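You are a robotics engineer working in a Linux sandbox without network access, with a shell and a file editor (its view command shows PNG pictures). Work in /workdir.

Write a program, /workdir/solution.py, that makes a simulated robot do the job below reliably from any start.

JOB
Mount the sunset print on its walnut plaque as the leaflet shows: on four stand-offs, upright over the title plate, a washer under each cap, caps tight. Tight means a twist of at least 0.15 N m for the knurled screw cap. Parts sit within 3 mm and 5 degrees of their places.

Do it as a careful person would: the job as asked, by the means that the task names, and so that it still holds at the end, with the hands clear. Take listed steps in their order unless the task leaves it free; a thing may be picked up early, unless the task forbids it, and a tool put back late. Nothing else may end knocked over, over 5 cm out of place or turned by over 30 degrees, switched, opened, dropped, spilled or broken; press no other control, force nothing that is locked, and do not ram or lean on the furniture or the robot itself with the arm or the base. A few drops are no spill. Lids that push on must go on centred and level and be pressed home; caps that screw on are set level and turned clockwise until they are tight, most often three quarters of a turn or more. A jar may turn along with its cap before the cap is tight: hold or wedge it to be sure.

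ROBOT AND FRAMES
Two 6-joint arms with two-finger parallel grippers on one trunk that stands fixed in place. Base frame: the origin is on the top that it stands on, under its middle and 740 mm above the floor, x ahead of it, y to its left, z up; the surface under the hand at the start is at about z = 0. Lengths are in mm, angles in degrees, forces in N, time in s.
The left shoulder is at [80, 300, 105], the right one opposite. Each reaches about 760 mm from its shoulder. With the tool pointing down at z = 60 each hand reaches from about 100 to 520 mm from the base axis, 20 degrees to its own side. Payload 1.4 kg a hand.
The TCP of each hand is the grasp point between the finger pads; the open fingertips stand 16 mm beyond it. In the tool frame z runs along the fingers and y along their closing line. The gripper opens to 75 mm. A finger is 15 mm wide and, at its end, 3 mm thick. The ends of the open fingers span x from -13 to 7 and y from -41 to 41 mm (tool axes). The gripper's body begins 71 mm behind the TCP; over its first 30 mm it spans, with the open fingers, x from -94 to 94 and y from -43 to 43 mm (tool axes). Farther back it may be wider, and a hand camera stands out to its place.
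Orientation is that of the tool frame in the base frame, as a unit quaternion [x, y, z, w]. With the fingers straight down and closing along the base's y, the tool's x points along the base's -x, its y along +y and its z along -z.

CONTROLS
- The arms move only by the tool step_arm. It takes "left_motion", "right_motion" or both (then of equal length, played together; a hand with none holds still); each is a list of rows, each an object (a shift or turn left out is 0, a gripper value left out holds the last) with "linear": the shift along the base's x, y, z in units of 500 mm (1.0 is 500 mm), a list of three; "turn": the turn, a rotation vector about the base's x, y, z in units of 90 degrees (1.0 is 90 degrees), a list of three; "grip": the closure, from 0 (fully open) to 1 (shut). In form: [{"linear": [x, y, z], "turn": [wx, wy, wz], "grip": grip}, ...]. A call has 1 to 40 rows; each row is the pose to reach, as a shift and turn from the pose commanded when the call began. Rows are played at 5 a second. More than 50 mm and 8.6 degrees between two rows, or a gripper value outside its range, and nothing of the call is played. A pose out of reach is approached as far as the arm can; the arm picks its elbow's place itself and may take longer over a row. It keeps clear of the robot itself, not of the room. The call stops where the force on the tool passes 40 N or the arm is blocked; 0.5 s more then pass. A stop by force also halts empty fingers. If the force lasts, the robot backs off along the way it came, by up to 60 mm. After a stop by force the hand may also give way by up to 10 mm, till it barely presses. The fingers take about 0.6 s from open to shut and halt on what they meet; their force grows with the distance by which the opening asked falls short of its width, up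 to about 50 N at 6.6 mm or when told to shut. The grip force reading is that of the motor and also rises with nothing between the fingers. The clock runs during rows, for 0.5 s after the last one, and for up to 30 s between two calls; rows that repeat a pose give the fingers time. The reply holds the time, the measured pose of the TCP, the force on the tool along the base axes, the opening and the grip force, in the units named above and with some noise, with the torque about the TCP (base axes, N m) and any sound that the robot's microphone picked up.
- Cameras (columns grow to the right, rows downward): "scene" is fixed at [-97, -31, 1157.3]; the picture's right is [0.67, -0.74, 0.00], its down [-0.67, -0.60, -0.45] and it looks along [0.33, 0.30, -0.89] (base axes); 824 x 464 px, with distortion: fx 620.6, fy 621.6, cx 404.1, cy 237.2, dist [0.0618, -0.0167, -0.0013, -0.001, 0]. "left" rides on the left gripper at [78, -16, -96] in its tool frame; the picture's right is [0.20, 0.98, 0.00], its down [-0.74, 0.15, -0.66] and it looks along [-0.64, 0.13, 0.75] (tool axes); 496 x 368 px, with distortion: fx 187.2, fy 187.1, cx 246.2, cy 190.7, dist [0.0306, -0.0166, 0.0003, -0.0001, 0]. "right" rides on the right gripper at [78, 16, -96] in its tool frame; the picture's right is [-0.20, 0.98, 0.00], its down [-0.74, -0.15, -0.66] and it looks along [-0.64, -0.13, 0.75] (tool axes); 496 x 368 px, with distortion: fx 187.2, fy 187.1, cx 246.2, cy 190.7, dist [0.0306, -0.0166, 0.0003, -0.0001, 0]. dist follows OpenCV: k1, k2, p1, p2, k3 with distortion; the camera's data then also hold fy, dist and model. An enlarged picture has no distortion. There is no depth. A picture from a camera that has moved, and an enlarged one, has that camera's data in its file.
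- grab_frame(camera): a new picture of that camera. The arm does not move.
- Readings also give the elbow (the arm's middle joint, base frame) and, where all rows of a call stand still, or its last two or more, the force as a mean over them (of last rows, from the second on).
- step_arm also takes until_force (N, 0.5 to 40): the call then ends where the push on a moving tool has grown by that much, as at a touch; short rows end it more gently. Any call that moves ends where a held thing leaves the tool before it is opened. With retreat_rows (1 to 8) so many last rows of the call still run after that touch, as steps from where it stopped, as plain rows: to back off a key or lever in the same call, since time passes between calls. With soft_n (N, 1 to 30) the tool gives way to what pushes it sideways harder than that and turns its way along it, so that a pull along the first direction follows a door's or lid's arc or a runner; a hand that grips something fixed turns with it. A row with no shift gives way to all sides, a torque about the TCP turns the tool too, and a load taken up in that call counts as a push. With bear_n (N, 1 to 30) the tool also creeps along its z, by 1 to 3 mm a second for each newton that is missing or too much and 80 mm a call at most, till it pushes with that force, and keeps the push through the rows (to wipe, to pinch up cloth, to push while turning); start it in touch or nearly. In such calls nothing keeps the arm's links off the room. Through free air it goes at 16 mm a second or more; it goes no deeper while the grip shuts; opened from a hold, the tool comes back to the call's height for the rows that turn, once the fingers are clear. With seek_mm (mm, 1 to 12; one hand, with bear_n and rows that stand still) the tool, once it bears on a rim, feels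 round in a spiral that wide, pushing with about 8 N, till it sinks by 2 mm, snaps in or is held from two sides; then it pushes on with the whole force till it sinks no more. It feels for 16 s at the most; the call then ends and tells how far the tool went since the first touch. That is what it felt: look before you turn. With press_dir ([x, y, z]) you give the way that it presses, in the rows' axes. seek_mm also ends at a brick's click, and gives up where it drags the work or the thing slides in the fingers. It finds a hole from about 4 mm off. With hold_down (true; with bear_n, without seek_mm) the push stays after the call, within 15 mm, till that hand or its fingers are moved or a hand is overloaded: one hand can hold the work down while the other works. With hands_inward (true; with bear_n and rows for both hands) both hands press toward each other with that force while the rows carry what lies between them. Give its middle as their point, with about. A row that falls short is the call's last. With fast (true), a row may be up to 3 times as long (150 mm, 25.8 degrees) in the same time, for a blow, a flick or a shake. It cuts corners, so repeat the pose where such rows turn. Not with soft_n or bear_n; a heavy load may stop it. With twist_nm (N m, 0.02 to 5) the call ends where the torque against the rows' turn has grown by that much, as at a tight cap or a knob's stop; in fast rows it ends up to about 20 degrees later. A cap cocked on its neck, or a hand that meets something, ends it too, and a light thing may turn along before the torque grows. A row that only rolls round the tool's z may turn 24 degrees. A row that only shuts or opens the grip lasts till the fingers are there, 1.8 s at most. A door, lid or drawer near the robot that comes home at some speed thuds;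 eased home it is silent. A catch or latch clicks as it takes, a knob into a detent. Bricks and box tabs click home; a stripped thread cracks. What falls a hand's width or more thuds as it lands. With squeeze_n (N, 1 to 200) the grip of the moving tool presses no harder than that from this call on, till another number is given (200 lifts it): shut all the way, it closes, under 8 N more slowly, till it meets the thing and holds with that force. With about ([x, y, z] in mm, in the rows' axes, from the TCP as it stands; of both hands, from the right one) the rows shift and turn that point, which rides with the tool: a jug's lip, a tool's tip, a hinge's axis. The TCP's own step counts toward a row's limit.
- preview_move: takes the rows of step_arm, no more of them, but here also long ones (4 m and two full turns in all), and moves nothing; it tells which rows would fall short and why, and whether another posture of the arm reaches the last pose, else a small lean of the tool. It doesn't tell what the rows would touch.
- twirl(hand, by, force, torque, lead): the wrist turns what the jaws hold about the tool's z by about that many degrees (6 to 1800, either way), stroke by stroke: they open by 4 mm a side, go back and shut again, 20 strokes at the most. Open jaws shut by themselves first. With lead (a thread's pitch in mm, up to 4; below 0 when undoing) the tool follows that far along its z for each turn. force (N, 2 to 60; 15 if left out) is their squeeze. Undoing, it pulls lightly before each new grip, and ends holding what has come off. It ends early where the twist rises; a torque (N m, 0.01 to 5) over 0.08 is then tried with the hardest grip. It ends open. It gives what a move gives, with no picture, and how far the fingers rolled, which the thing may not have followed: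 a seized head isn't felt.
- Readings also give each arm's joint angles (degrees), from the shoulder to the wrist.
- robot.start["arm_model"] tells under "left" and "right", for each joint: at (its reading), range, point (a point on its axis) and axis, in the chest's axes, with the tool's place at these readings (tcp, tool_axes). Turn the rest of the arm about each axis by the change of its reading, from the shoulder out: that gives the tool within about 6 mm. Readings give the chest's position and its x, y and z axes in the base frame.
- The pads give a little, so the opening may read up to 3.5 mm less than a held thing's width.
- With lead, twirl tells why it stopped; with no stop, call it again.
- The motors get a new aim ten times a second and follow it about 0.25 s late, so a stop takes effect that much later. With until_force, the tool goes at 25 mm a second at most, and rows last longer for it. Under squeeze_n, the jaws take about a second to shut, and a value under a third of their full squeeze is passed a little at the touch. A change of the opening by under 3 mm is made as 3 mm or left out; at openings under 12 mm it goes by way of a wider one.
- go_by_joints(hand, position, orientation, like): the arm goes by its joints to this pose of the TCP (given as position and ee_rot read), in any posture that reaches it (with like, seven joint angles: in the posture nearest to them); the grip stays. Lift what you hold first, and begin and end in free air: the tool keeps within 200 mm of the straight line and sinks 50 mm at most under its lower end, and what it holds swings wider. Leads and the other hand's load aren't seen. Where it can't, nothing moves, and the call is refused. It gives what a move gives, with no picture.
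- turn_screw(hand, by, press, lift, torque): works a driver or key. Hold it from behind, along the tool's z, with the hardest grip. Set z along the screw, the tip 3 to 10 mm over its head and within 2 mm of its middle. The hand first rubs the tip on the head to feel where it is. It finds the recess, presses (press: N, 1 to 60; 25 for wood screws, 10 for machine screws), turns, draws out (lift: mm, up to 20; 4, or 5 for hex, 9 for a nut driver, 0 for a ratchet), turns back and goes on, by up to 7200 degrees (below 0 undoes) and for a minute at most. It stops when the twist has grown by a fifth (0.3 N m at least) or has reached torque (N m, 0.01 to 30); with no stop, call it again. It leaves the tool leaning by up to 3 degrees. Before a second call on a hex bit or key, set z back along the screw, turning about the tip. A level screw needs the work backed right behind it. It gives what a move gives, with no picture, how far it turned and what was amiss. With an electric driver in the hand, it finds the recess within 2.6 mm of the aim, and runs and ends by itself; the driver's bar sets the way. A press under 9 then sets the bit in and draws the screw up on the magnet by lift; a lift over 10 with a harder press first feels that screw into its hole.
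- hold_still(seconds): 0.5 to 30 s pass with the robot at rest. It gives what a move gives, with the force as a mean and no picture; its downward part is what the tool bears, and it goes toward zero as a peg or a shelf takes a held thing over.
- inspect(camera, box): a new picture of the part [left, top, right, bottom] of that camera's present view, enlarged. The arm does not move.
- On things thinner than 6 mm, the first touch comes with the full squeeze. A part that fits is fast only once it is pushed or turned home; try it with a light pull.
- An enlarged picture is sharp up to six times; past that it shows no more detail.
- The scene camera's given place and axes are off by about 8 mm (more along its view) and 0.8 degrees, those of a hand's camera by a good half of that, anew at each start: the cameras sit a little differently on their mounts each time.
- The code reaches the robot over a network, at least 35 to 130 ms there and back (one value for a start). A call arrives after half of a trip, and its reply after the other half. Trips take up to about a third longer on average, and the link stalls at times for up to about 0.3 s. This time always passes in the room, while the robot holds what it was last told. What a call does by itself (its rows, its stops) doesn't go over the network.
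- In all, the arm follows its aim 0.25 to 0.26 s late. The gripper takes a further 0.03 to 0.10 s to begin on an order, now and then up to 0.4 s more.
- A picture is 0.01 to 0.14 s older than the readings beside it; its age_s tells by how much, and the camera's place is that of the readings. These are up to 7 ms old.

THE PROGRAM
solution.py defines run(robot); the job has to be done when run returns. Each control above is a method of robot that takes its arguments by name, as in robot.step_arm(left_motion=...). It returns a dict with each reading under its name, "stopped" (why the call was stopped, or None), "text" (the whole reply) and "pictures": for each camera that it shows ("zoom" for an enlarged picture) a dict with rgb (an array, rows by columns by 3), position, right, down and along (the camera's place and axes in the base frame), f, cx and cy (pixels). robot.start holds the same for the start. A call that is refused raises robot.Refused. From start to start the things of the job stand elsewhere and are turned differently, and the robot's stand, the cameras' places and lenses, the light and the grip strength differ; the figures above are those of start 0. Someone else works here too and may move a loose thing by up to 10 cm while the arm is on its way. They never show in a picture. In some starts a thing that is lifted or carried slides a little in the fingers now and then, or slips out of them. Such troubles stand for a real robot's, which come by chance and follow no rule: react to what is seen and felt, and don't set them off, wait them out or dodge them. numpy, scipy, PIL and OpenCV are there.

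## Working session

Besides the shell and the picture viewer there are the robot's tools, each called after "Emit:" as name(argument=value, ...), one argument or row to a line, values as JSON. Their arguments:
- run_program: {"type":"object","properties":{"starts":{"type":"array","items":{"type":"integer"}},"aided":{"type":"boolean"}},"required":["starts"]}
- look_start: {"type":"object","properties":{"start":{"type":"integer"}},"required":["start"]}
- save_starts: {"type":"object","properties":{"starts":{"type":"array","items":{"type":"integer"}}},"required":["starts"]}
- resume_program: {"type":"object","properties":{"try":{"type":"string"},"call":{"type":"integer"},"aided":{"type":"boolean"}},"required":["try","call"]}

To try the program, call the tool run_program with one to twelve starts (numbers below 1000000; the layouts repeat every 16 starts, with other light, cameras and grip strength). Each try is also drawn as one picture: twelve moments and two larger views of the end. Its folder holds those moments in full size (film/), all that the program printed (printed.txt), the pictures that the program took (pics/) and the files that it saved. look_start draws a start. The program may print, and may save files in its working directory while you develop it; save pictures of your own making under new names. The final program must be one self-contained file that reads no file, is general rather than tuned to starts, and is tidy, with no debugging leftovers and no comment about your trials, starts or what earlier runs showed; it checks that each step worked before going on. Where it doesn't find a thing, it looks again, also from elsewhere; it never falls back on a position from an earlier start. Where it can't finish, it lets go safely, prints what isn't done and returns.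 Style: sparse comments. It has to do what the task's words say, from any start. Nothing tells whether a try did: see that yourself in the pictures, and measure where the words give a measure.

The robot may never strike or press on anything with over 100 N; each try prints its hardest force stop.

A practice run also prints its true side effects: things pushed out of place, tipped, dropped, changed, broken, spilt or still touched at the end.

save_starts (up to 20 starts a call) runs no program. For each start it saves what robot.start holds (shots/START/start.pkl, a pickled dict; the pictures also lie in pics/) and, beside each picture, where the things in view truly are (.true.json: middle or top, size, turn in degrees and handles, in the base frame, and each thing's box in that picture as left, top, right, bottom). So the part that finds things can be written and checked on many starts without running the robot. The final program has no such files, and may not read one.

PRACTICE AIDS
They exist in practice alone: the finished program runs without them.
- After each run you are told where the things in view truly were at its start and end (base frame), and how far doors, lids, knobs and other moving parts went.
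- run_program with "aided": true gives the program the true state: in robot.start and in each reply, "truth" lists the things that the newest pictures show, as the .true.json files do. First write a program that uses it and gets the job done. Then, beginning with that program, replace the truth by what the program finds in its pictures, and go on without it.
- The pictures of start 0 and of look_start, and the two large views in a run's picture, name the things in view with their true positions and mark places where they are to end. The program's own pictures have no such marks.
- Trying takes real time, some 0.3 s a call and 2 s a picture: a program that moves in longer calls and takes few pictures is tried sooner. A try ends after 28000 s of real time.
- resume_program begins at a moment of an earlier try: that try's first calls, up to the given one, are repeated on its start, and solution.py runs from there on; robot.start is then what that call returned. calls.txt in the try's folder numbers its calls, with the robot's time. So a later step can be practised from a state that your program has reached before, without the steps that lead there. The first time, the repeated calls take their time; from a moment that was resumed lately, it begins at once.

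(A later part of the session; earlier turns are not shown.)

```bash
cd /workdir && cat src/find.py src/parts.py src/room.py
```

```text
class Map:
    """A grid over the table."""

    def __init__(self, step, x=(-40, 760), y=(-800, 1200)):
        self.step, self.origin = step, vec(x[0], y[0])
        self.xy = np.stack(np.meshgrid(np.arange(*x, step), np.arange(*y, step), indexing='ij'), -1)

    def seen(self, view, z):
        """The picture laid on the level z, and how well each cell is seen."""
        P = np.dstack([self.xy, np.full(self.xy.shape[:2], z)])
        px, way = view.project(P), unit(view.T[:3, 3] - P)
        blur = max(.5, .35 * self.step * view.f[0] / 300)
        return sample(cv2.GaussianBlur(view.img, (0, 0), blur), px), view.clear(px) * soft(way[..., 2], .3, 1.) ** 2

    def evidence(self, views, z, tests):
        total, weight = np.zeros((len(tests),) + self.xy.shape[:2]), .02
        for view in views:
            c, w = self.seen(view, z)
            total += [(2 * test(c) - 1) * w for test in tests]
            weight = weight + w
        return dict(zip(tests, (total / weight).astype(np.float32)))

    def read(self, values, P):
        at = (P[..., :2] - self.origin) / self.step
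        return ndimage.map_coordinates(values, np.moveaxis(at, -1, 0), order=1, mode='nearest')


def within(P, size, grow=0.):
    return (np.abs(P[..., :2]) < size[:2] + grow).all(-1)


def plaque_pattern(P, mounted):
    inner, title = within(P, PLAQUE, -6), within(P - (0, -74.7, 0), vec(40., 9.))
    sheet = within(P - SEAT, PRINT, 4) & mounted
    return {is_walnut: inner * ~title * ~sheet - 1. * (within(P, PLAQUE, 26) & ~within(P, PLAQUE, 8)),
            is_sky: 4. * title + sheet * (P[..., 1] > 20), is_hills: 1. * sheet * (P[..., 1] < 0)}


def board_pattern(P):
    return {is_pine: within(P, BOARD, -6) - 1. * (within(P, BOARD, 26) & ~within(P, BOARD, 8))}


def print_pattern(P):
    inner, outer = within(P, PRINT, -5), within(P, PRINT, 24) & ~within(P, PRINT, 8)
    return {is_hills: inner * (P[..., 1] < -10) - .5 * outer, is_sky: inner * (P[..., 1] > 10) - .5 * outer,
            is_table: .4 * outer}


def overlay(values, kernel):
    return cv2.filter2D(values, -1, kernel.astype(np.float32), borderType=cv2.BORDER_CONSTANT)


def matches(views, pattern, z, yaws=None, count=3):
    """The likeliest places (x, y, yaw) of a pattern of colours, with their scores."""
    grid, patch = Map(8), Map(8, (-184, 185), (-184, 185))
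    P = np.dstack([patch.xy, 0 * patch.xy[..., 0]])
    maps = grid.evidence(views, z, list(pattern(P)))
    yaws, scores = np.arange(-180, 180, 8) if yaws is None else yaws, []
    for yaw in yaws:
        kernels = pattern(P @ rz(yaw))
        scores.append(sum(1.6 * overlay(maps[t], k) - .6 * overlay(np.abs(maps[t]), np.abs(k)) for t, k in kernels.items())
                      / sum(np.abs(k).sum() for k in kernels.values()))
    scores, out = np.array(scores), []
    for _ in range(count):
        k, i, j = np.unravel_index(scores.argmax(), scores.shape)
        out.append((vec(*grid.xy[i, j], yaws[k]), scores[k, i, j]))
        near = np.linalg.norm(grid.xy - grid.xy[i, j], axis=-1) < 70
        scores[(np.abs(wrap(yaws - yaws[k])) < 50)[:, None, None] & near] = -1
    return out


class Thing:
    """A large flat thing whose place the belief keeps."""

    def __init__(self, belief, model, pattern, z, top):
        self.belief, self.model, self.pattern, self.z, self.top = belief, model, pattern, z, top
        self.uses = self.at = belief.add(np.zeros(3), np.ones(3))
        self.known = False

    def pose(self, x=None):
        px, py, yaw = (self.belief.x if x is None else x)[self.at]
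        return pose(rz(yaw), (px, py, self.z))

    def measure(self, view, close=None, start=None):
        """Fits the thing in this picture and in an enlarged one from the same place."""
        source, belief = view.source, self.belief
        source.place(view)
        eye, T0, at = view.T, self.pose(), np.union1d(source.at, self.uses)

        def appears(x):
            return eye @ inv(source.camera(view, x)) @ self.pose(x)

        way = gap(T0, eye)[:3]
        swing = np.block([[np.eye(3), np.cross(np.eye(3), way).T * np.pi / 180], [np.zeros((3, 3)), np.eye(3)]])
        play = swing * source.shake(view) ** 2 @ swing.T + np.pad(np.outer(way, way), (0, 3)) * .0015 ** 2
        cov = belief.spread(lambda x: gap(appears(x), T0), at) + play
        wide = 2.5 * Fit(T0, cov).spread(vec(80., 60., 0.)) * view.f[0] / max(eye[2, 3] - self.top, .6 * np.linalg.norm(way))
        fit = track([view], self.model, T0, cov, [r for r in (32, 20, 12, 7) if r < 1.6 * wide] + [4, 2], start)
        if close is not None:
            close.T = view.T
            fit = track([view, close], self.model, T0, cov, (5, 3, 2), fit.T)
        fit.view, fit.appears, fit.play, fit.at = view, appears, play, at
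        return fit

    def shown(self, view):
        """How many points of its edges this picture should show, those seen aslant counting less."""
        rim = app(self.pose(), np.concatenate([e.P for e in self.model(app(inv(self.pose()), view.T[:3, 3]), None)]))
        return (view.clear(view.project(rim)) * unit(view.T[:3, 3] - rim)[:, 2]).sum()

    def accept(self, fit, share=.55):
        """Learns from a fit, unless it is poor or too far from what is believed."""
        if fit.hits() < 30 or fit.share() < share:
            return False
        blur = np.linalg.inv(fit.info + 1e-6 * np.eye(6))
        return self.belief.learn(lambda x: gap(fit.appears(x), fit.T) - blur @ fit.pull, fit.at, blur + fit.play, 40.) < 40.

    def watch(self, view, close=None):
        """Learns from this picture if it shows the thing. Gives the fit or None."""
        fit = self.measure(view, close)
        return fit if self.accept(fit) else None

    def find(self, views):
        """Searches these pictures for the thing. Once known, it is not expected to have turned far."""
        belief, best = self.belief, None
        saved, yaw = (belief.x.copy(), belief.P.copy()), belief.x[self.at[2]]
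        for view in views:
            view.source.place(view)
        for place, score in matches(views, self.pattern, self.top, np.arange(-44, 45, 8) + yaw if self.known else None):
            if score < .25:
                break
            belief.reset(self.at, place, (15., 15., 8.))
            for view in sorted(views, key=self.shown, reverse=True)[:2]:
                fit = self.measure(view)
                fit.worth = fit.hits() * fit.share() ** 2 * score
                sure = fit.share() > .6 and fit.hits() > 50 and fit.spread(vec(80., 60., 0.)) < 4
                if sure and (best is None or fit.worth > best[0].worth):
                    best = fit, place
        if best:
            belief.reset(self.at, best[1], (40., 40., 20.))
        if best is None or not self.accept(best[0]):
            belief.x, belief.P = saved
            return False
        self.known = True
        for view in views:
            if view is not best[0].view:
                self.watch(view)
        return True


def face_edge(a, b):
    return soft(np.linalg.norm(np.log((a + 10.) / (b + 10.)), axis=-1), .08, .25) * soft(is_table(a), .9, .5)


def hole_edge(a, b):
    return differ(a, b) * soft(light(b) - light(a), .05, .3)


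def flank_edge(a, b):
    return soft(np.linalg.norm(np.log((a + 10.) / (b + 10.)), axis=-1), .03, .14)


def black_edge(a, b):
    return soft(light(b) - light(a), .04, .25) * soft(a.max(-1), 125, 100)


class Kind:
    """A round part. Its frame has z along the axis and the origin in its middle."""

    def __init__(self, name, radius, height, hole, face=None):
        self.name, self.radius, self.height, self.hole, self.face = name, radius, height, hole, face

    def model(self, eye, view):
        out, half = [], self.height / 2
        rim, dark = circle(48), self is WASHER
        toward = rim @ eye - self.radius > 0
        for end in (1, -1):
            closed = self.face is not None and end > 0
            radius, z = self.face if closed else (self.radius, half)
            shown = end * eye[2] > half
            e = Edges(radius * rim + (0, 0, end * z), end * np.cross(UP, rim) * (1 if shown else -1),
                      black_edge if dark else face_edge if abs(eye[2]) < 60 or shown else flank_edge, 0., .5)
            if not shown:
                e.D = -e.D * np.sign((np.cross(e.D, eye - e.P) @ UP) * -end)[:, None]
            out.append(e if shown and not dark else e.only(~toward if shown else toward))
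            if shown and not closed:
                out.append(Edges(self.hole * circle(20) + (0, 0, end * half), end * np.cross(UP, circle(20)),
                                 flank_edge if dark else hole_edge, 0., .5))
        if np.hypot(*eye[:2]) > 2 * self.radius and not dark:
            low, high = vec(0, 0, 1.5 - half), vec(0, 0, half - (1.5 if self.face is None else 3.))
            out += [line(a, b, flank_edge, 1.5, r=self.radius, sigma=.5) for a, b in ((low, high), (high, low))]
        return out

    def hull(self, grow=0.):
        return np.concatenate([(self.radius + grow) * circle(12) + (0, 0, s * (self.height / 2 + grow)) for s in (-1, 1)])

    def level(self, axis):
        """How high the middle lies over its support."""
        return abs(axis[2]) * self.height / 2 + self.radius * math.sqrt(max(0., 1 - axis[2] ** 2))


BARREL, WASHER, CAP = Kind('barrel', 10.5, 19., 3.5), Kind('washer', 10.5, 3., 3.25), Kind('cap', 11., 12., 3., (10.2, 5.4))


def along(axis, p):
    """A pose at p with its z along this axis."""
    turn = np.cross(UP, axis)
    angle = math.degrees(math.atan2(np.linalg.norm(turn), axis[2]))
    return pose(rotv(angle * unit(turn + (1e-9, 0, 0))), p)


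def examine(view, px, ground, kinds):
    """Tries the ways in which a part could lie at this pixel. Gives the best fit, with its kind."""
    def attempt(kind, tilt, bearing, mm, deg):
        axis = rz(bearing) @ ry(tilt) @ UP
        z = ground + kind.level(axis)
        face = axis * math.copysign(kind.height / 2, axis[2]) * (tilt != 90)
        T = along(axis, view.on_plane(px, z + face[2]) - face)
        zoom = view.f[0] / np.linalg.norm(T[:3, 3] - view.T[:3, 3])
        fit = track([view], kind.model, T, doubt((4., 4., mm), deg), (3.5 * zoom, 1.6 * zoom, 4, 2.5))
        fit.kind, fit.worth = kind, fit.share() * soft(fit.hits(), 10, 40) - .03 * (tilt > 0)
        return fit

    fits = [attempt(kind, 0, 0, 1., 1.5) for kind in kinds]
    if max(f.worth for f in fits) < .85:
        for kind in kinds:
            fits += [attempt(kind, 25, bearing, 1.5, 8.) for bearing in range(0, 360, 60)]
            if kind is not WASHER:
                fits += [attempt(kind, 90, b, 1., (1.5, 1.5, 15.)) for b in range(0, 360 if kind is CAP else 180, 23)]
            if kind is CAP:
                fits.append(attempt(kind, 180, 0, 1., 1.5))
    return sorted(fits, key=lambda f: -f.worth)


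def band(values, step, inner, outer):
    """Means over a ring round every cell."""
    n = int(outer / step) + 1
    r = step * np.hypot(*np.mgrid[-n:n + 1, -n:n + 1])
    kernel = (soft(r, outer + step / 2, outer - step / 2) * soft(r, inner - step / 2, inner + step / 2)).astype(np.float32)
    return cv2.filter2D(values.astype(np.float32), -1, kernel / kernel.sum())


def discs(view, z=17., middle=None, span=360.):
    """Round tops of a part's size in a picture: kind, pixel and score of each."""
    step = 1.5
    x, y = view.T[:2, 3] if middle is None else middle[:2]
    grid = Map(step, (x - span, x + span), (y - span, y + span))
    c, weight = grid.seen(view, z)
    shown = weight > .03
    whole = (band(shown, step, -9, 9.) > .97) & (band(shown, step, 13., 19.) > .6)
    steel, black, lit = is_steel(c), is_black(c), light(c)

    def around(values):
        return band(values * shown, step, 13.5, 19.) / np.maximum(band(shown, step, 13.5, 19.), .1)

    hole = band(lit, step, 5., 8.5) - band(lit, step, -9, 2.2)
    ground = np.maximum.reduce([is_table(c), is_pine(c), is_walnut(c), is_hills(c)])
    scores = (band(steel, step, 4.5, 9.) - around(steel)) * soft(around(ground), .3, .7), \
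        (band(black, step, 4.5, 9.) - around(black)) * soft(around(ground), .2, .6)
    out = []
    for dark, score in enumerate(scores):
        score = cv2.GaussianBlur(score, (0, 0), .8) * whole
        for i, j in zip(*np.nonzero((score > .35) & (score == ndimage.maximum_filter(score, 15)))):
            near = hole[max(i - 2, 0):i + 3, max(j - 2, 0):j + 3].max()
            kind = WASHER if dark else BARREL if near > .25 else CAP
            out.append((kind, view.project(vec(*grid.xy[i, j], z)), score[i, j], weight[i, j], near))
    return out


def rounds(view, top, span):
    """Pixels where a close picture shows a round outline of a part's size, the clearest first."""
    grid = Map(1, (top[0] - span, top[0] + span), (top[1] - span, top[1] + span))
    c, weight = grid.seen(view, top[2])
    c, score = np.log(c + 10.), 0.
    for d in circle(24):
        (a, seen), (b, _) = ((np.roll(c, shift, (0, 1)), np.roll(weight, shift, (0, 1)))
                             for shift in (np.round(-r * d[:2]).astype(int) for r in (8.3, 12.2)))
        score = score + soft(np.linalg.norm(a - b, axis=-1), .05, .22) * (seen > 0) / 24
    score = cv2.GaussianBlur(score * (weight > 0), (0, 0), .8)[12:-12, 12:-12]
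    peaks = np.argwhere((score > .45) & (score == ndimage.maximum_filter(score, 11)))
    return [view.project(vec(*grid.xy[i + 12, j + 12], top[2])) for i, j in sorted(peaks, key=lambda at: -score[tuple(at)])]


@functools.cache
def hand_points(sign, width):
    """Balls (x, y, z, radius) that stand for the camera, the wrist and the hand, in the tool frame."""
    side = 16. * sign
    out = [(76, side, -114, 18), (80, side, -100, 16), (-44, 0, -125, 35), (-44, 0, -166, 36)]
    out += [(x, side * (x + 20) / 100, -122, 9) for x in (5, 25, 45)]
    out += [(x, y, z, 14) for x in (-79, -56, -33, -10) for y in (-31, 0, 31) for z in (-80, -92)]
    for z, far, thick in ((16, -5, 2.5), (8, -14.5, 3), (0, -20, 4.2), (-15, -30, 6.5), (-30, -40, 12), (-45, -50, 18),
                          (-62, -62, 26)):
        out += [(x, s * (width / 2 + y), z, 0) for x in np.linspace(far, 7 - .06 * z, 3 if z > -20 else 5)
                for y in (0, thick) for s in (-1, 1)]
    return vec(*out)


@functools.cache
def hand_faces(width):
    return [ConvexHull(hull).equations for hull in hand_hulls(width)]


def arm_points(arm, path, width, hold=None):
    """For each of these joint angles: balls on the hand and forearm, how far the hand is from its own arm, the tool's pose."""
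    hand, errors = hand_points(arm.chain.sign, round(width)), arm.belief.x[arm.at]
    if hold:
        hand = np.r_[hand, np.pad(hold.points(), ((0, 0), (0, 1)))]
    F = np.array([arm.chain.frames(q + errors[3:9]) for q in path])
    F[..., :3, 3] += errors[:3]
    P = hand[:, :3] @ F[:, 6, :3, :3].transpose(0, 2, 1) + F[:, 6, None, :3, 3]
    base, shoulder, elbow, wrist = np.moveaxis(F[:, :4, None, :3, 3], 1, 0)

    def off(P, a, b):
        s = np.clip(((P - a) * (b - a)).sum(-1) / ((b - a) ** 2).sum(-1), 0, 1)
        return np.linalg.norm(P - a - s[..., None] * (b - a), axis=-1)

    own = np.minimum(off(P, shoulder, elbow) - 47, off(P, base - 105 * UP, base - 30 * UP) - 45) - hand[:, 3]
    own = np.minimum(own.min(1), off(P[:, :2], wrist, elbow + 60 * F[:, 2, None, :3, 2]).min(1) - 52)
    P = np.concatenate([P, wrist + (elbow - wrist) * np.linspace(0, .75, 4)[:, None]], 1)
    return np.dstack([P, np.broadcast_to(np.r_[hand[:, 3], 44, 38, 38, 38], P.shape[:2])]), own, F[:, 6]


def arm_hulls(arm):
    """Convex sets of points round the links, the hand and the camera."""
    errors, tool = arm.belief.x[arm.at], arm.tool()
    joints = [F[:3, 3] + errors[:3] for F in arm.chain.frames(arm.q + errors[3:9])]
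    wrist, lens = app(tool, (-44., 0., -120.)), (tool @ arm.lens())[:3, 3]
    links = [(joints[0] - 80 * UP, joints[1], 48), (*joints[1:3], 48), (*joints[2:4], 46), (joints[3], joints[4], 42),
             (joints[4], wrist, 36), (wrist, lens, 12), (lens, lens, 24)]
    ball = unit(vec(*(d for d in itertools.product((-1, 0, 1), repeat=3) if any(d))))
    return arm.hulls() + [np.r_[a + r * ball, b + r * ball] for a, b, r in links]


class Room:
    """What the arms must keep clear of."""
    TRUNK, CLUTTER = (0., 0., 48., 900.), 32.
    HAND = (-5., 0., -5., 35.), (-40., 0., -70., 72.), (-44., 0., -150., 45.), (70., 0., -108., 40.)

    def __init__(self):
        self.grid, self.explained = Map(8), False
        self.blocks, self.posts, self.balls = [], [], []

    def chart(self, views):
        """Where the top is bare, where things stand on it, and where it ends at the wall and the leaflets."""
        grid, bare = self.grid, 0
        for view in views:
            view.source.place(view)
            c, weight = grid.seen(view, 0.)
            bare = bare + np.array([weight * is_table(c), weight])
        x, y = grid.xy[..., 0], grid.xy[..., 1]
        bare = ndimage.binary_opening((bare[0] > .3 * bare[1]) & (bare[1] > .002), np.ones((2, 2)))
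        self.wall = y[0][bare[(x[:, 0] > 80) & (x[:, 0] < 640)].sum(0) > 6].max()
        for T, size, _ in self.blocks:
            self.explained |= within(app(inv(T), np.dstack([grid.xy, 0 * x])), size, 30)
        for px, py, r, top in self.posts:
            self.explained |= np.hypot(x - px, y - py) < r + 18 + top / 3 * (top < 100)
        bare |= self.explained
        tall = ndimage.binary_opening(~bare, np.ones((9, 9)), border_value=1) & (x > 400) & (y < self.wall - 30)
        self.fronts = ndimage.minimum_filter1d(np.where(tall, x, 720.).min(0), 5)
        self.open = ndimage.distance_transform_edt(bare | ~ndimage.binary_opening(~bare, np.ones((2, 2)))) * grid.step - 8

    def front(self, y):
        return np.interp(y, self.grid.xy[0, :, 1], self.fronts)

    def distance(self, P):
        """How far each ball is from the nearest thing; tall things count as 12 mm nearer."""
        x, y, z, r = np.moveaxis(P, -1, 0)
        d = np.minimum(self.wall - y, (self.front(y) + z / 2 - x) * .89) - 12
        d = np.minimum(d, np.maximum(self.grid.read(self.open, P), z - self.CLUTTER))
        for T, size, low in self.blocks:
            out = np.abs(app(inv(T), P[..., :3])[..., :2]) - size[:2]
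            out = np.concatenate([out, np.maximum(z - size[2], low - z)[..., None]], -1)
            d = np.minimum(d, np.linalg.norm(np.maximum(out, 0), axis=-1) + np.minimum(out.max(-1), 0))
        for px, py, radius, top in [self.TRUNK, *self.posts]:
            side, over = np.hypot(x - px, y - py) - radius - 12 * (top > 100), z - top
            d = np.minimum(d, np.hypot(np.maximum(side, 0), np.maximum(over, 0)) + np.minimum(np.maximum(side, over), 0))
        for *centre, radius in self.balls:
            d = np.minimum(d, np.linalg.norm(P[..., :3] - centre, axis=-1) - radius - 12)
        return d - r

    def clearance(self, arm, path, width, hold=None):
        """The least distance kept at each of these joint angles. Only the fingers may come down to the table."""
        P, own, tools = arm_points(arm, path, width, hold)
        d = np.minimum(self.distance(P), np.where(P[..., 3] > 0, P[..., 2] - P[..., 3], 8 * P[..., 2] + 8))
        d = np.minimum(d.min(1), own)
        pins = vec(*((x, y, top - low) for x, y, r, top in self.posts if r < 5 for low in (2, 9, 16)))
        if len(pins):
            pins = (pins - tools[:, None, :3, 3]) @ tools[:, :3, :3]
            for faces in hand_faces(round(width)) + ([ConvexHull(hold.points()).equations] if hold else []):
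                d = np.minimum(d, (pins @ faces[:, :3].T + faces[:, 3]).max(2).min(1) - 3)
        return d

    def passes(self, arm, path, width, margin):
        """Whether a path in the joints keeps the margin, or near its ends what they keep."""
        dense = np.concatenate([np.linspace(a, b, int(np.abs(a - b).max() / 2) + 2) for a, b in zip(path, path[1:])])
        d = self.clearance(arm, dense, width, arm.hold)
        tips = np.array([arm.chain.fk(q)[:3, 3] for q in dense])
        need = [min(d[i], margin) - 1 + .15 * np.linalg.norm(tips - tips[i], axis=1) for i in (0, -1)]
        return d[-1] > 0 and (d >= np.minimum(np.minimum(*need), margin)).all()

    def route(self, arm, start, goal, width, margin=12.):
        """A clear path in the joints, or None."""
        def raised(q, by):
            return [q for q in [leaning(arm, shifted(arm.tool(q), by * UP))] if q is not None]

        def tucked(q):
            return [vec(q[0], 8., 84., 78., .5 * q[4], q[5])]

        choices = [([], []), (raised(start, 45), []), ([], raised(goal, 45)), (raised(start, 45), raised(goal, 45)),
                   (raised(start, 90), raised(goal, 90))]
        choices += [(a + tucked(start), tucked(goal) + b) for a, b in choices[3:]]
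        for a, b in choices:
            if self.passes(arm, [start, *a, *b, goal], width, margin):
                return [*a, *b, goal]
        rng = np.random.default_rng(0)
        for _ in range(60):
            a, b = choices[rng.integers(len(choices))]
            via = (start + goal) / 2 + rng.normal(0, 1, 6) * (15, 15, 20, 20, 25, 25) - (0, 10, 0, 0, 0, 0)
            if arm.chain.room(via) > 2 and self.passes(arm, [start, *a[:1], via, *b[:1], goal], width, margin):
                return [*a[:1], via, *b[:1], goal]
        return None


def leaning(arm, T, room=2.5):
    """Joint angles for this pose, the fingers swung outward as far as that takes."""
    across = np.cross(unit((T[:3, 3] - arm.chain.base) * [1, 1, 0]), UP)
    for lean in range(0, 49, 4):
        q = arm.solve(pose(rotv(lean * across) @ T[:3, :3], T[:3, 3]))
        if arm.chain.room(q) > room:
            return q
    return None
```

```bash
cd /workdir && cat src/scene.py src/hands.py
```

```text
class Overhead:
    """The fixed camera."""

    def __init__(self, robot, belief, arms):
        self.robot, self.belief, self.arms = robot, belief, arms
        self.at = belief.add(np.zeros(6), np.r_[[9.] * 3, [.8] * 3])
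        self.given = View(robot.start['pictures']['scene'])

    def camera(self, view=None, x=None):
        return moved(self.given.T, (self.belief.x if x is None else x)[self.at])

    def shake(self, view):
        return np.r_[[.1] * 3, [.005] * 3]

    def place(self, view):
        view.T = self.camera()

    def picture(self, name, **args):
        pic, = getattr(self.robot, name)(camera='scene', **args)['pictures'].values()
        view = View(pic, self.given.gain)
        view.source = self
        self.place(view)
        return view.covered([hull for arm in self.arms for hull in arm_hulls(arm)])

    def look(self):
        return self.picture('grab_frame')

    def zoom(self, point, span):
        return self.picture('inspect', box=self.given.box(app(inv(self.camera()), point), span))


class Part:
    """A small part as last seen: its middle, and how often and how well it has shown as each kind."""

    def __init__(self, middle):
        self.middle, self.votes, self.weight, self.axis, self.snags = middle, {}, 0., UP, 0

    @property
    def kind(self):
        return max(self.votes, key=self.votes.get)

    def post(self):
        leans = abs(self.axis[2]) < .97
        return *self.middle[:2], 11. + 3 * leans, self.middle[2] + max(self.kind.height / 2, 11 * leans)


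class Scene:
    """Both arms, and what they have seen."""

    def __init__(self, robot):
        self.robot, self.belief, self.room = robot, Belief(), Room()
        self.left, self.right = self.arms = [Arm(robot, side, self.belief) for side in ('left', 'right')]
        self.overhead = Overhead(robot, self.belief, self.arms)
        self.plaque = Thing(self.belief, self.plaque_model, self.plaque_pattern, 0., PLAQUE[2])
        self.board = Thing(self.belief, board_model, board_pattern, 0., BOARD[2])
        self.print = Thing(self.belief, print_model, print_pattern, PRINT[2], PRINT[2])
        self.things = [self.plaque, self.board, self.print]
        self.stack, self.mounted, self.rest = [PLAQUE[2]] * 4, False, None
        self.parts, self.views, self.parked = [], {arm: [arm.wide] for arm in self.arms}, set()
        self.searches = 0
        self.chart()

    def plaque_model(self, eye, view):
        return plaque_model(eye, view, self.stack, self.mounted)

    def plaque_pattern(self, P):
        return plaque_pattern(P, self.mounted)

    def other(self, arm):
        return self.right if arm is self.left else self.left

    def holder(self):
        return next((arm for arm in self.arms if arm.hold), None)

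    def stud(self, k):
        return app(self.plaque.pose(), STUDS[k])

    def pins(self):
        return app(self.board.pose(), [(x, y, 0.) for x in (-78, -26, 26, 78) for y in (-58, 58)])

    def stacks(self):
        """The posts that the parts on the studs make."""
        return [(*self.stud(k)[:2], 11., z) for k, z in enumerate(self.stack) if z > PLAQUE[2]]

    def furnish(self, arm=None, spare=None, idle=True):
        """Tells the room what stands in it, but for what stands at the spare place."""
        blocks, posts = [], [(*a.chain.base[:2], 50., 450.) for a in self.arms if a is not arm]
        if self.plaque.known:
            blocks.append((self.plaque.pose(), PLAQUE, -1.))
            posts += [(*self.stud(k)[:2], 3., STUDS[k, 2]) for k in range(4)] + self.stacks()
        if self.mounted:
            blocks.append((self.plaque.pose() @ pose(p=SEAT), PRINT - UP, -1.))
        if self.board.known:
            blocks.append((self.board.pose(), BOARD, -1.))
            posts += [(*p[:2], 3., 21.) for p in self.pins()]
        if self.rest is not None:
            blocks.append((self.rest, REST + (3., 3., 0.), -1.))
        if self.print.known and self.print in self.things:
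            blocks.append((self.print.pose(), PRINT, -1.))
        posts += [part.post() for part in self.parts]
        others = [other for other in self.arms if idle and arm not in (None, other)]
        self.room.balls = [p for other in others for p in arm_points(other, [other.q], other.width)[0][0][::-1][:4]]
        self.room.balls += [(*app(other.tool(), p[:3]), p[3]) for other in others for p in Room.HAND]
        self.room.blocks = blocks
        self.room.posts = [p for p in posts if spare is None or math.dist(p[:2], spare[:2]) > 5]

    def chart(self):
        self.furnish()
        self.room.chart([view for views in self.views.values() for view in views])

    def support(self, p):
        """The height of what lies under this point."""
        self.furnish()
        return max([size[2] for T, size, _ in self.room.blocks if within(app(inv(T), p), size)], default=0.)

    def strain(self, arm, tools, width, least=1.):
        """A cost for coming near to joint limits and things in these poses; infinite if they can't be taken."""
        path = []
        for T in tools:
            path.append(arm.solve(T))
            if arm.chain.room(path[-1]) < 3:
                return np.inf
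        room, clear = min(map(arm.chain.room, path)), self.room.clearance(arm, path, width).min()
        return np.inf if clear < least else (max(0., 9 - room) / 5) ** 2 + (max(0., 7 - clear) / 4) ** 2

    def travel(self, arm, goal, width=None):
        width = arm.width if width is None else width
        self.furnish(arm)
        path = None if goal is None else self.room.route(arm, arm.q, goal, max(width, arm.width))
        if path is None:
            raise Setback('no clear path')
        self.parked.discard(arm)
        arm.follow(path, **({} if arm.hold else {'grip': width}))

    def park(self, arm):
        """Folds the arm away to its own side."""
        away = -arm.chain.sign
        for bearing in (75., 50., 25., 0.) * (arm not in self.parked):
            goal = vec(bearing * away, -10., 98., 80., 0., 60. * away)
            self.furnish(arm)
            if self.room.clearance(arm, [goal], arm.width, arm.hold)[0] > 20 * (bearing > 0):
                self.travel(arm, goal)
                self.parked.add(arm)
                break

    def survey(self, arm, bearings=(5, -25, -55, 0, 32, 60), reach=330):
        """Sweeps the hand's camera over the table, from the middle outward as far as the wall allows."""
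        away, views = -arm.chain.sign, []
        for bearing in bearings:
            if bearing:
                bearing *= away
                goal = leaning(arm, pose(down(bearing - 90 * away, -25), rz(bearing) @ vec(reach, 0, 40) + arm.chain.base))
                self.furnish(arm)
                if goal is None or self.room.clearance(arm, [goal], 0.)[0] < 12:
                    continue
                self.travel(arm, goal, 0.)
                views.append(arm.look())
            if bearing * away >= 0 and len(views) > 1:
                self.take_in(arm, views)
        self.take_in(arm, views)
        self.list_parts(views)
        self.chart()

    def search(self, arms=None):
        """Surveys the table again, each time from other places."""
        self.searches += 1
        print('search', self.searches)  #D
        aside, reach = ((0, 330), (12, 270), (-12, 390))[self.searches % 3]
        for arm in arms or self.arms:
            self.park(self.other(arm))
            self.survey(arm, [bearing + aside for bearing in (5, -25, -55, 32, 60)], reach)

    def find_plaque(self, arm):
        if not self.plaque.find([self.overhead.look(), arm.wide]):
            self.search([a for a in self.arms if not isinstance(a.hold, Sheet)])

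    def recover(self):
        """Lifts the hands clear after a setback, and looks for a part that has left the fingers."""
        for arm in self.arms:
            lost = isinstance(arm.hold, Hold) and arm.width < arm.hold.kind.radius
            if lost:
                arm.hold = None
            if arm not in self.parked and arm.tool()[2, 3] < 70:
                if not arm.hold and arm.width > 5:
                    arm.grip(max(arm.width, OPEN), 3)
                arm.follow([leaning(arm, shifted(arm.tool(), h * UP), 0.) for h in (10, 20, 35)], 12.)
            if lost:
                self.search([arm])

    def take_in(self, arm, views):
        fresh = [view for view in views if view not in self.views[arm]]
        if len(self.views[arm]) == 1:
            arm.find_fingers(self.views[arm] + views)
        self.views[arm] += fresh
        for thing in self.things:
            if thing.known:
                for view in sorted(fresh, key=thing.shown, reverse=True):
                    self.follow(thing, view)
            elif fresh:
                thing.find(views)
        self.chart()

    def follow(self, thing, view, close=None):
        """Learns from a picture where a thing lies, also if it has been moved. Gives the fit or None."""
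        view.source.place(view)
        fit = thing.watch(view, close)
        if fit is None and thing.shown(view) > 45:
            before = thing.pose()  #D
            if thing.find([view]):
                print('  found anew', thing.top, gap(thing.pose(), before))  #D
                return thing.watch(view, close)
        return fit

    def list_parts(self, views):
        """Adds the loose parts that these pictures show."""
        for view in views:
            view.source.place(view)
            view = view.covered([np.r_[r * circle(8) + (x, y, PLAQUE[2]), r * circle(8) + (x, y, z)]
                                 for x, y, r, z in self.stacks()])
            for kind, px, score, weight, _ in discs(view):
                top = view.on_plane(px, 17.)
                middle = view.on_plane(px, self.ground(kind, top) + kind.height) - UP * kind.height / 2
                on_base = any(within(middle - arm.chain.base, vec(45., 105.)) for arm in self.arms)
                if score < .7 or on_base or middle[0] > self.room.front(middle[1]) + 10:
                    continue
                part = next((p for p in self.parts if np.linalg.norm((p.middle - middle)[:2]) < 15), None)
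                if part is None:
                    self.parts.append(part := Part(middle))
                part.votes[kind] = part.votes.get(kind, 0.) + score ** 4 * math.sqrt(weight)
                if weight * score > part.weight:
                    part.middle, part.weight = middle, weight * score
        self.parts = [part for part in self.parts if max(part.votes.values()) > .2]

    def ground(self, kind, p):
        """The height at which a part would rest here."""
        pinned = kind is WASHER and self.board.known and np.linalg.norm((self.pins() - p)[:, :2], axis=1).min() < 9
        return 17. if pinned else self.support(p)


PAD, TIPS, OPEN, LEAN = vec(-1., 0., 11.), vec((5., 0., 16.), (-5., 0., 16.), (-14.6, 0., 8.)), 40., 33.


class Hold:
    """A round part in the fingers: its middle in the tool frame, and the lean of the tool that sets it upright."""

    def __init__(self, kind, T):
        axis = T[:3, 2] * (-1 if kind is not CAP and T[2, 2] > 0 else 1)
        self.kind, self.middle, self.lean = kind, T[:3, 3], math.degrees(math.atan2(-axis[0], -axis[2]))
        self.taken, self.snags, self.weight = self.held(), 0, .35 * (kind is not WASHER)

    def held(self):
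        return pose(down(0, self.lean).T, self.middle)

    def points(self):
        return app(self.held(), self.kind.hull())

    def foot(self):
        return app(self.held(), (0., 0., -self.kind.height / 2))

    def tool(self, foot, yaw, lean=None):
        """The tool's pose that puts the part's foot here."""
        R = down(yaw, self.lean if lean is None else lean)
        return pose(R, foot - R @ self.foot())

    def measure(self, arm, view):
        """Finds in a picture how the part sits in the fingers."""
        arm.place(view)
        view = view.bare().covered(arm.hulls(), .2)
        view.T = arm.lens()
        for loose in (1., 3.):
            fit = track([view], self.kind.model, self.taken, doubt(vec(2.5, 1., 1.) * loose, vec(.5, .7 * loose ** 2, .5)),
                        (14 * loose, 14, 7, 3, 2), self.held())
            if fit.share() > .6:
                now = Hold(self.kind, fit.T)
                self.middle, self.lean = now.middle, now.lean
                break
        print(f'    held {fit.share():.2f}', self.middle, self.middle - self.taken[:3, 3], f'{self.lean:.1f}')  #D


def grasps(part, ground):
    """Tool poses that would hold a part by its flanks, each with a cost."""
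    upright, flat = abs(part.axis[2]) > .985, part.kind is WASHER
    tilt = math.degrees(math.acos(np.clip(part.axis[2], -1, 1)))
    for k, yaw in enumerate(np.arange(0., 360., 15.) if upright else heading(part.axis) + vec(0., 180.)):
        match = [] if upright or tilt > LEAN + 4 else [tilt if k else -tilt]
        for lean in [0., 12., -12., 22., -22., LEAN, -LEAN] + match:
            R = down(yaw, lean)
            p = part.middle + part.axis * (part.axis[2] > .5) * (not flat) - R @ PAD
            lift = max(0., ground + (.2 if flat else 2.5) - (TIPS @ R.T + p)[:, 2].min())
            for extra in (0., 3.)[:2 - flat]:
                yield (lean / 24) ** 2 + ((lift + extra) / 3.5) ** 2, pose(R, p + UP * (lift + extra))


class Hardware:
    """Brings the small parts of one kind to the studs."""

    def __init__(self, scene, kind):
        self.scene, self.kind, self.studs = scene, kind, [0, 1, 2, 3]

    def step(self):
        """Does what comes next. Tells whether every stud has its part."""
        arm = self.scene.holder()
        if arm is None:
            self.pick()
            return False
        _, k, yaw = self.seating(arm, arm.hold)
        arm.hold.snags += 1
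        if k is None or arm.hold.snags > 3:
            self.set_down(arm)
        else:
            self.seat(arm, k, yaw)
            self.let_go(arm)
            self.check(arm, k)
        return not self.studs

    def recover(self):
        self.scene.recover()

    def seating(self, arm, hold):
        """The cheapest way to put a part that is held like this on a stud: cost, stud and yaw."""
        scene, best = self.scene, (np.inf, None, None)
        for k in self.studs * (abs(hold.lean) < LEAN + 4):
            top = scene.stud(k)
            scene.furnish(arm, top, idle=False)
            for yaw in range(0, 360, 15):
                tools = [hold.tool(vec(*top[:2], z), yaw) for z in (self.drop(hold, k), top[2] + 18)]
                if (q := arm.solve(tools[0])) is not None:
                    cost = .4 - .4 * math.cos(math.radians(yaw - heading(scene.plaque.pose()[:3, 3] - top)))
                    cost += (hold.lean / 24) ** 2 + abs(abs(q[5]) - 65) / 90
                    if cost < best[0]:
                        best = min(best, (cost + scene.strain(arm, tools, OPEN), k, yaw), key=lambda b: b[0])
        return best

    def drop(self, hold, k):
        """The height of the part's foot at which it is let go."""
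        tips = ((TIPS - hold.foot()) @ down(0, hold.lean).T)[:, 2].min()
        under = SEAT[2] if self.kind is not BARREL else PLAQUE[2]
        return 46.5 if self.kind is CAP else max(self.scene.stack[k] + 3.5, under + 2. - tips)

    def plan(self, parts, arms):
        """The cheapest grasp of one of these parts, counting what must follow: cost, arm, part and tool pose."""
        scene, best, seats = self.scene, (np.inf, None, None, None), {}
        for part, arm in itertools.product(parts, arms):
            for cost, T in sorted(grasps(part, scene.support(part.middle)), key=lambda g: g[0]):
                q = arm.solve(T)
                if arm.chain.room(q) < 3 or (cost := cost + np.abs(q - arm.q).max() / 150 + 3 * part.snags) > best[0]:
                    continue
                hold = Hold(self.kind, inv(T) @ along(part.axis, part.middle))
                if (key := (arm, round(hold.lean / 3))) not in seats:
                    seats[key] = min(self.seating(arm, hold)[0], 7. + max(0., abs(hold.lean) - LEAN) / 8)
                if (cost := cost + seats[key]) < best[0]:
                    scene.furnish(arm, part.middle, idle=False)
                    cost += scene.strain(arm, [shifted(T, h * UP) for h in (0, 12, 25)], OPEN)
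                    best = min(best, (cost, arm, part, T), key=lambda b: b[0])
        return best

    def above(self, arm, T):
        """Joint angles from which to look at a grasp before making it."""
        return leaning(arm, shifted(T, 45 * UP))

    def pick(self):
        scene = self.scene
        parts = [part for part in scene.parts if part.kind is self.kind and part.votes[self.kind] > .45]
        cost, arm, part, T = self.plan(parts, scene.arms)
        if part is None:
            return scene.search()
        print('pick', self.kind.name, arm.side, part.middle, f'{cost:.1f} of {len(parts)}')  #D
        part.snags += 1
        scene.park(scene.other(arm))
        for _ in range(3):
            scene.travel(arm, self.above(arm, T), OPEN)
            self.examine(arm, part)
            before, T = T, self.plan([part], [arm])[3]
            if T is None:
                raise Setback('a part cannot be grasped')
            if stride(T, before) < 30:
                break
        arm.slide(shifted(T, 22 * UP), within=2.5)
        arm.slide(T, within=1.5)
        arm.grip(0., 6, squeeze_n=20)
        print(f'  shut {arm.width:.1f}', gap(arm.tool(), T), arm.force)  #D
        if abs(arm.width + 1 - 2 * self.kind.radius) > 2.5:
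            arm.grip(OPEN)
            raise Setback('the fingers missed the ' + self.kind.name)
        held = inv(arm.tool()) @ along(part.axis, part.middle)
        arm.hold = Hold(self.kind, shifted(held, (0., -held[1, 3], 0.)))
        scene.parts.remove(part)
        arm.slide(shifted(arm.tool(), 18 * UP))
        arm.follow([self.above(arm, T)], 20.)

    def examine(self, arm, part):
        """Takes a close look at where and how a part lies."""
        scene, kind = self.scene, self.kind
        wide = arm.look()
        for thing in scene.things:
            scene.follow(thing, wide)
        close, best = arm.zoom(part.middle, 75), None
        top, ground = part.middle + UP * kind.height / 2, scene.ground(kind, part.middle)
        for px in rounds(close, top, 34)[:2] + [close.project(top)]:
            fit = examine(close, px, ground, [WASHER] if kind is WASHER else [BARREL, CAP])[0]
            best = fit if best is None or fit.worth > best.worth else best
            if best.worth > .8:
                break
        print(f'  seen {best.kind.name} {best.worth:.2f}', best.T[:3, 3] - part.middle, best.T[:3, 2])  #D
        arm.robot.stash('examine', close, T=best.T, kind=best.kind.name)  #D
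        if best.worth < .62:
            scene.parts.remove(part)
            scene.list_parts([wide])
            raise Setback(f'the {kind.name} is not where it was')
        part.middle, part.axis, part.weight = best.T[:3, 3], best.T[:3, 2], 9.
        part.votes = {best.kind: 9.}
        if best.kind is not CAP and part.axis[2] < 0:
            part.axis = -part.axis
        scene.list_parts([wide])
        if best.kind is not kind:
            raise Setback('a part is of another kind')

    def spots(self, arm):
        """Free places on the table, those handiest for the arm at the plaque first."""
        scene = self.scene
        scene.furnish()
        middle = scene.plaque.pose()[:3, 3]
        near = min(scene.arms, key=lambda a: np.linalg.norm(a.chain.base - middle))
        P = Map(16, (90, 560), (-500, 800)).xy.reshape(-1, 2)
        free = scene.room.distance(np.pad(P, ((0, 0), (0, 2))) + (0, 0, 2, 0))
        cost = sum((np.maximum(np.abs(np.linalg.norm(P - a.chain.base[:2], axis=1) - 300) - 110, 0) / 40) ** 2 for a in (near, arm))
        cost += np.linalg.norm(P - arm.tool()[:2, 3], axis=1) / 300 + np.maximum(70 - free, 0) / 10
        return P[np.argsort(cost + 99 * (free < 30))[:60:3]]

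    def set_down(self, arm):
        """Stands the held part on the table as upright as can be, to take it again in a better way."""
        scene, hold, best = self.scene, arm.hold, (np.inf, None, None)
        for n, spot in enumerate(self.spots(arm)):
            scene.furnish(arm, idle=False)
            for yaw, lean in itertools.product(range(0, 360, 30), {np.clip(hold.lean, -m, m) for m in (22., LEAN, 42.)}):
                R = down(yaw, lean)
                low = min((hold.points() @ R.T)[:, 2].min() - 1., (TIPS @ R.T)[:, 2].min() - 1.5)
                T = pose(R, vec(*(spot - (R @ hold.middle)[:2]), -low))
                if (cost := n / 6 + ((hold.lean - lean) / 14) ** 2) < best[0]:
                    cost += scene.strain(arm, [T, shifted(T, 30 * UP)], OPEN)
                    best = min(best, (cost, T, hold.lean - lean), key=lambda b: b[0])
        _, T, tilt = best
        if T is None:
            raise Setback('there is no room to set a part down')
        print('set down', app(T, hold.middle), tilt)  #D
        scene.travel(arm, self.above(arm, T))
        arm.slide(shifted(T, 12 * UP), within=2.)
        arm.slide(T, within=1.5)
        part = Part(app(arm.tool(), hold.middle))
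        part.middle[2], part.votes = self.kind.height / 2, {self.kind: 9.}
        self.let_go(arm)
        scene.parts.append(part)

    def let_go(self, arm):
        arm.hold = None
        arm.grip(OPEN, 3)
        T = arm.tool()
        arm.slide(shifted(T, 20 * UP))
        arm.follow([self.above(arm, T)], 20.)

    def sight(self, arm, k):
        """Looks at the stud and the held part. Gives the stud's top."""
        scene = self.scene
        before = scene.stud(k)
        wide, close = arm.look(), arm.zoom(before - 6 * UP, 90)
        fit = scene.follow(scene.plaque, wide, close)
        arm.robot.stash('sight', close, H=arm.hold.pose(), kind=self.kind.name, k=k, stack=list(scene.stack), mounted=scene.mounted, plaque=fit and fit.T)  #D
        if fit is None:
            scene.find_plaque(arm)
        if fit is None or np.linalg.norm(scene.stud(k) - before) > 8:
            raise Setback('the plaque is not where it was')
        arm.hold.measure(arm, close)
        top = app(fit.T, STUDS[k])
        print(f'    plaque {fit.share():.2f} {fit.hits()}', top - before, 'miss', arm.misses(arm.hold.foot()[None], top)[0])  #D
        return top

    def seat(self, arm, k, yaw):
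        scene, hold = self.scene, arm.hold
        print('seat', k, yaw, f'{hold.lean:.1f}')  #D
        scene.travel(arm, arm.solve(hold.tool(scene.stud(k) + 18 * UP, yaw)))
        top = self.sight(arm, k)
        for trial in (0., 0., 1.2, -1.2):
            arm.slide(hold.tool(top + 5 * UP, yaw), within=2.)
            for _ in range(3):
                arm.line_up(hold.foot()[None], top + rz(yaw) @ vec(trial, 0, 0), 4.5, .45)
                top = self.sight(arm, k)
                if np.linalg.norm(arm.misses(hold.foot()[None], top + rz(yaw) @ vec(trial, 0, 0))[0, :2]) < .6:
                    break
            arm.dip(hold.foot(), top[2] - 6.5)
            depth = top[2] - app(arm.tool(), hold.foot())[2]
            print(f'  dip {depth:.1f}', arm.aim - arm.q, arm.force)  #D
            if depth > (2.2 if self.kind is CAP else 3.5):
                break
            arm.dip(hold.foot(), top[2] + 5.)
        else:
            raise Setback(f'the {self.kind.name} does not go on the stud')
        if top[2] - depth > self.drop(hold, k) + 2:
            arm.slide(hold.tool(vec(*top[:2], self.drop(hold, k)), yaw), 6.)

    def check(self, arm, k):
        """Makes sure that the part has come to rest on its stud."""
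        scene = self.scene
        T = pose(p=vec(*scene.stud(k)[:2], scene.stack[k] + self.kind.height / 2))
        close = arm.zoom(T[:3, 3], 75)
        fit = track([close], self.kind.model, T, doubt((1.5, 1.5, .7), 1.), (14, 7, 3, 2))
        arm.robot.stash('check', close, T=fit.T, kind=self.kind.name)  #D
        print(f'  check {fit.share():.2f}', gap(fit.T, T))  #D
        scene.stack[k] += self.kind.height
        self.studs.remove(k)
```

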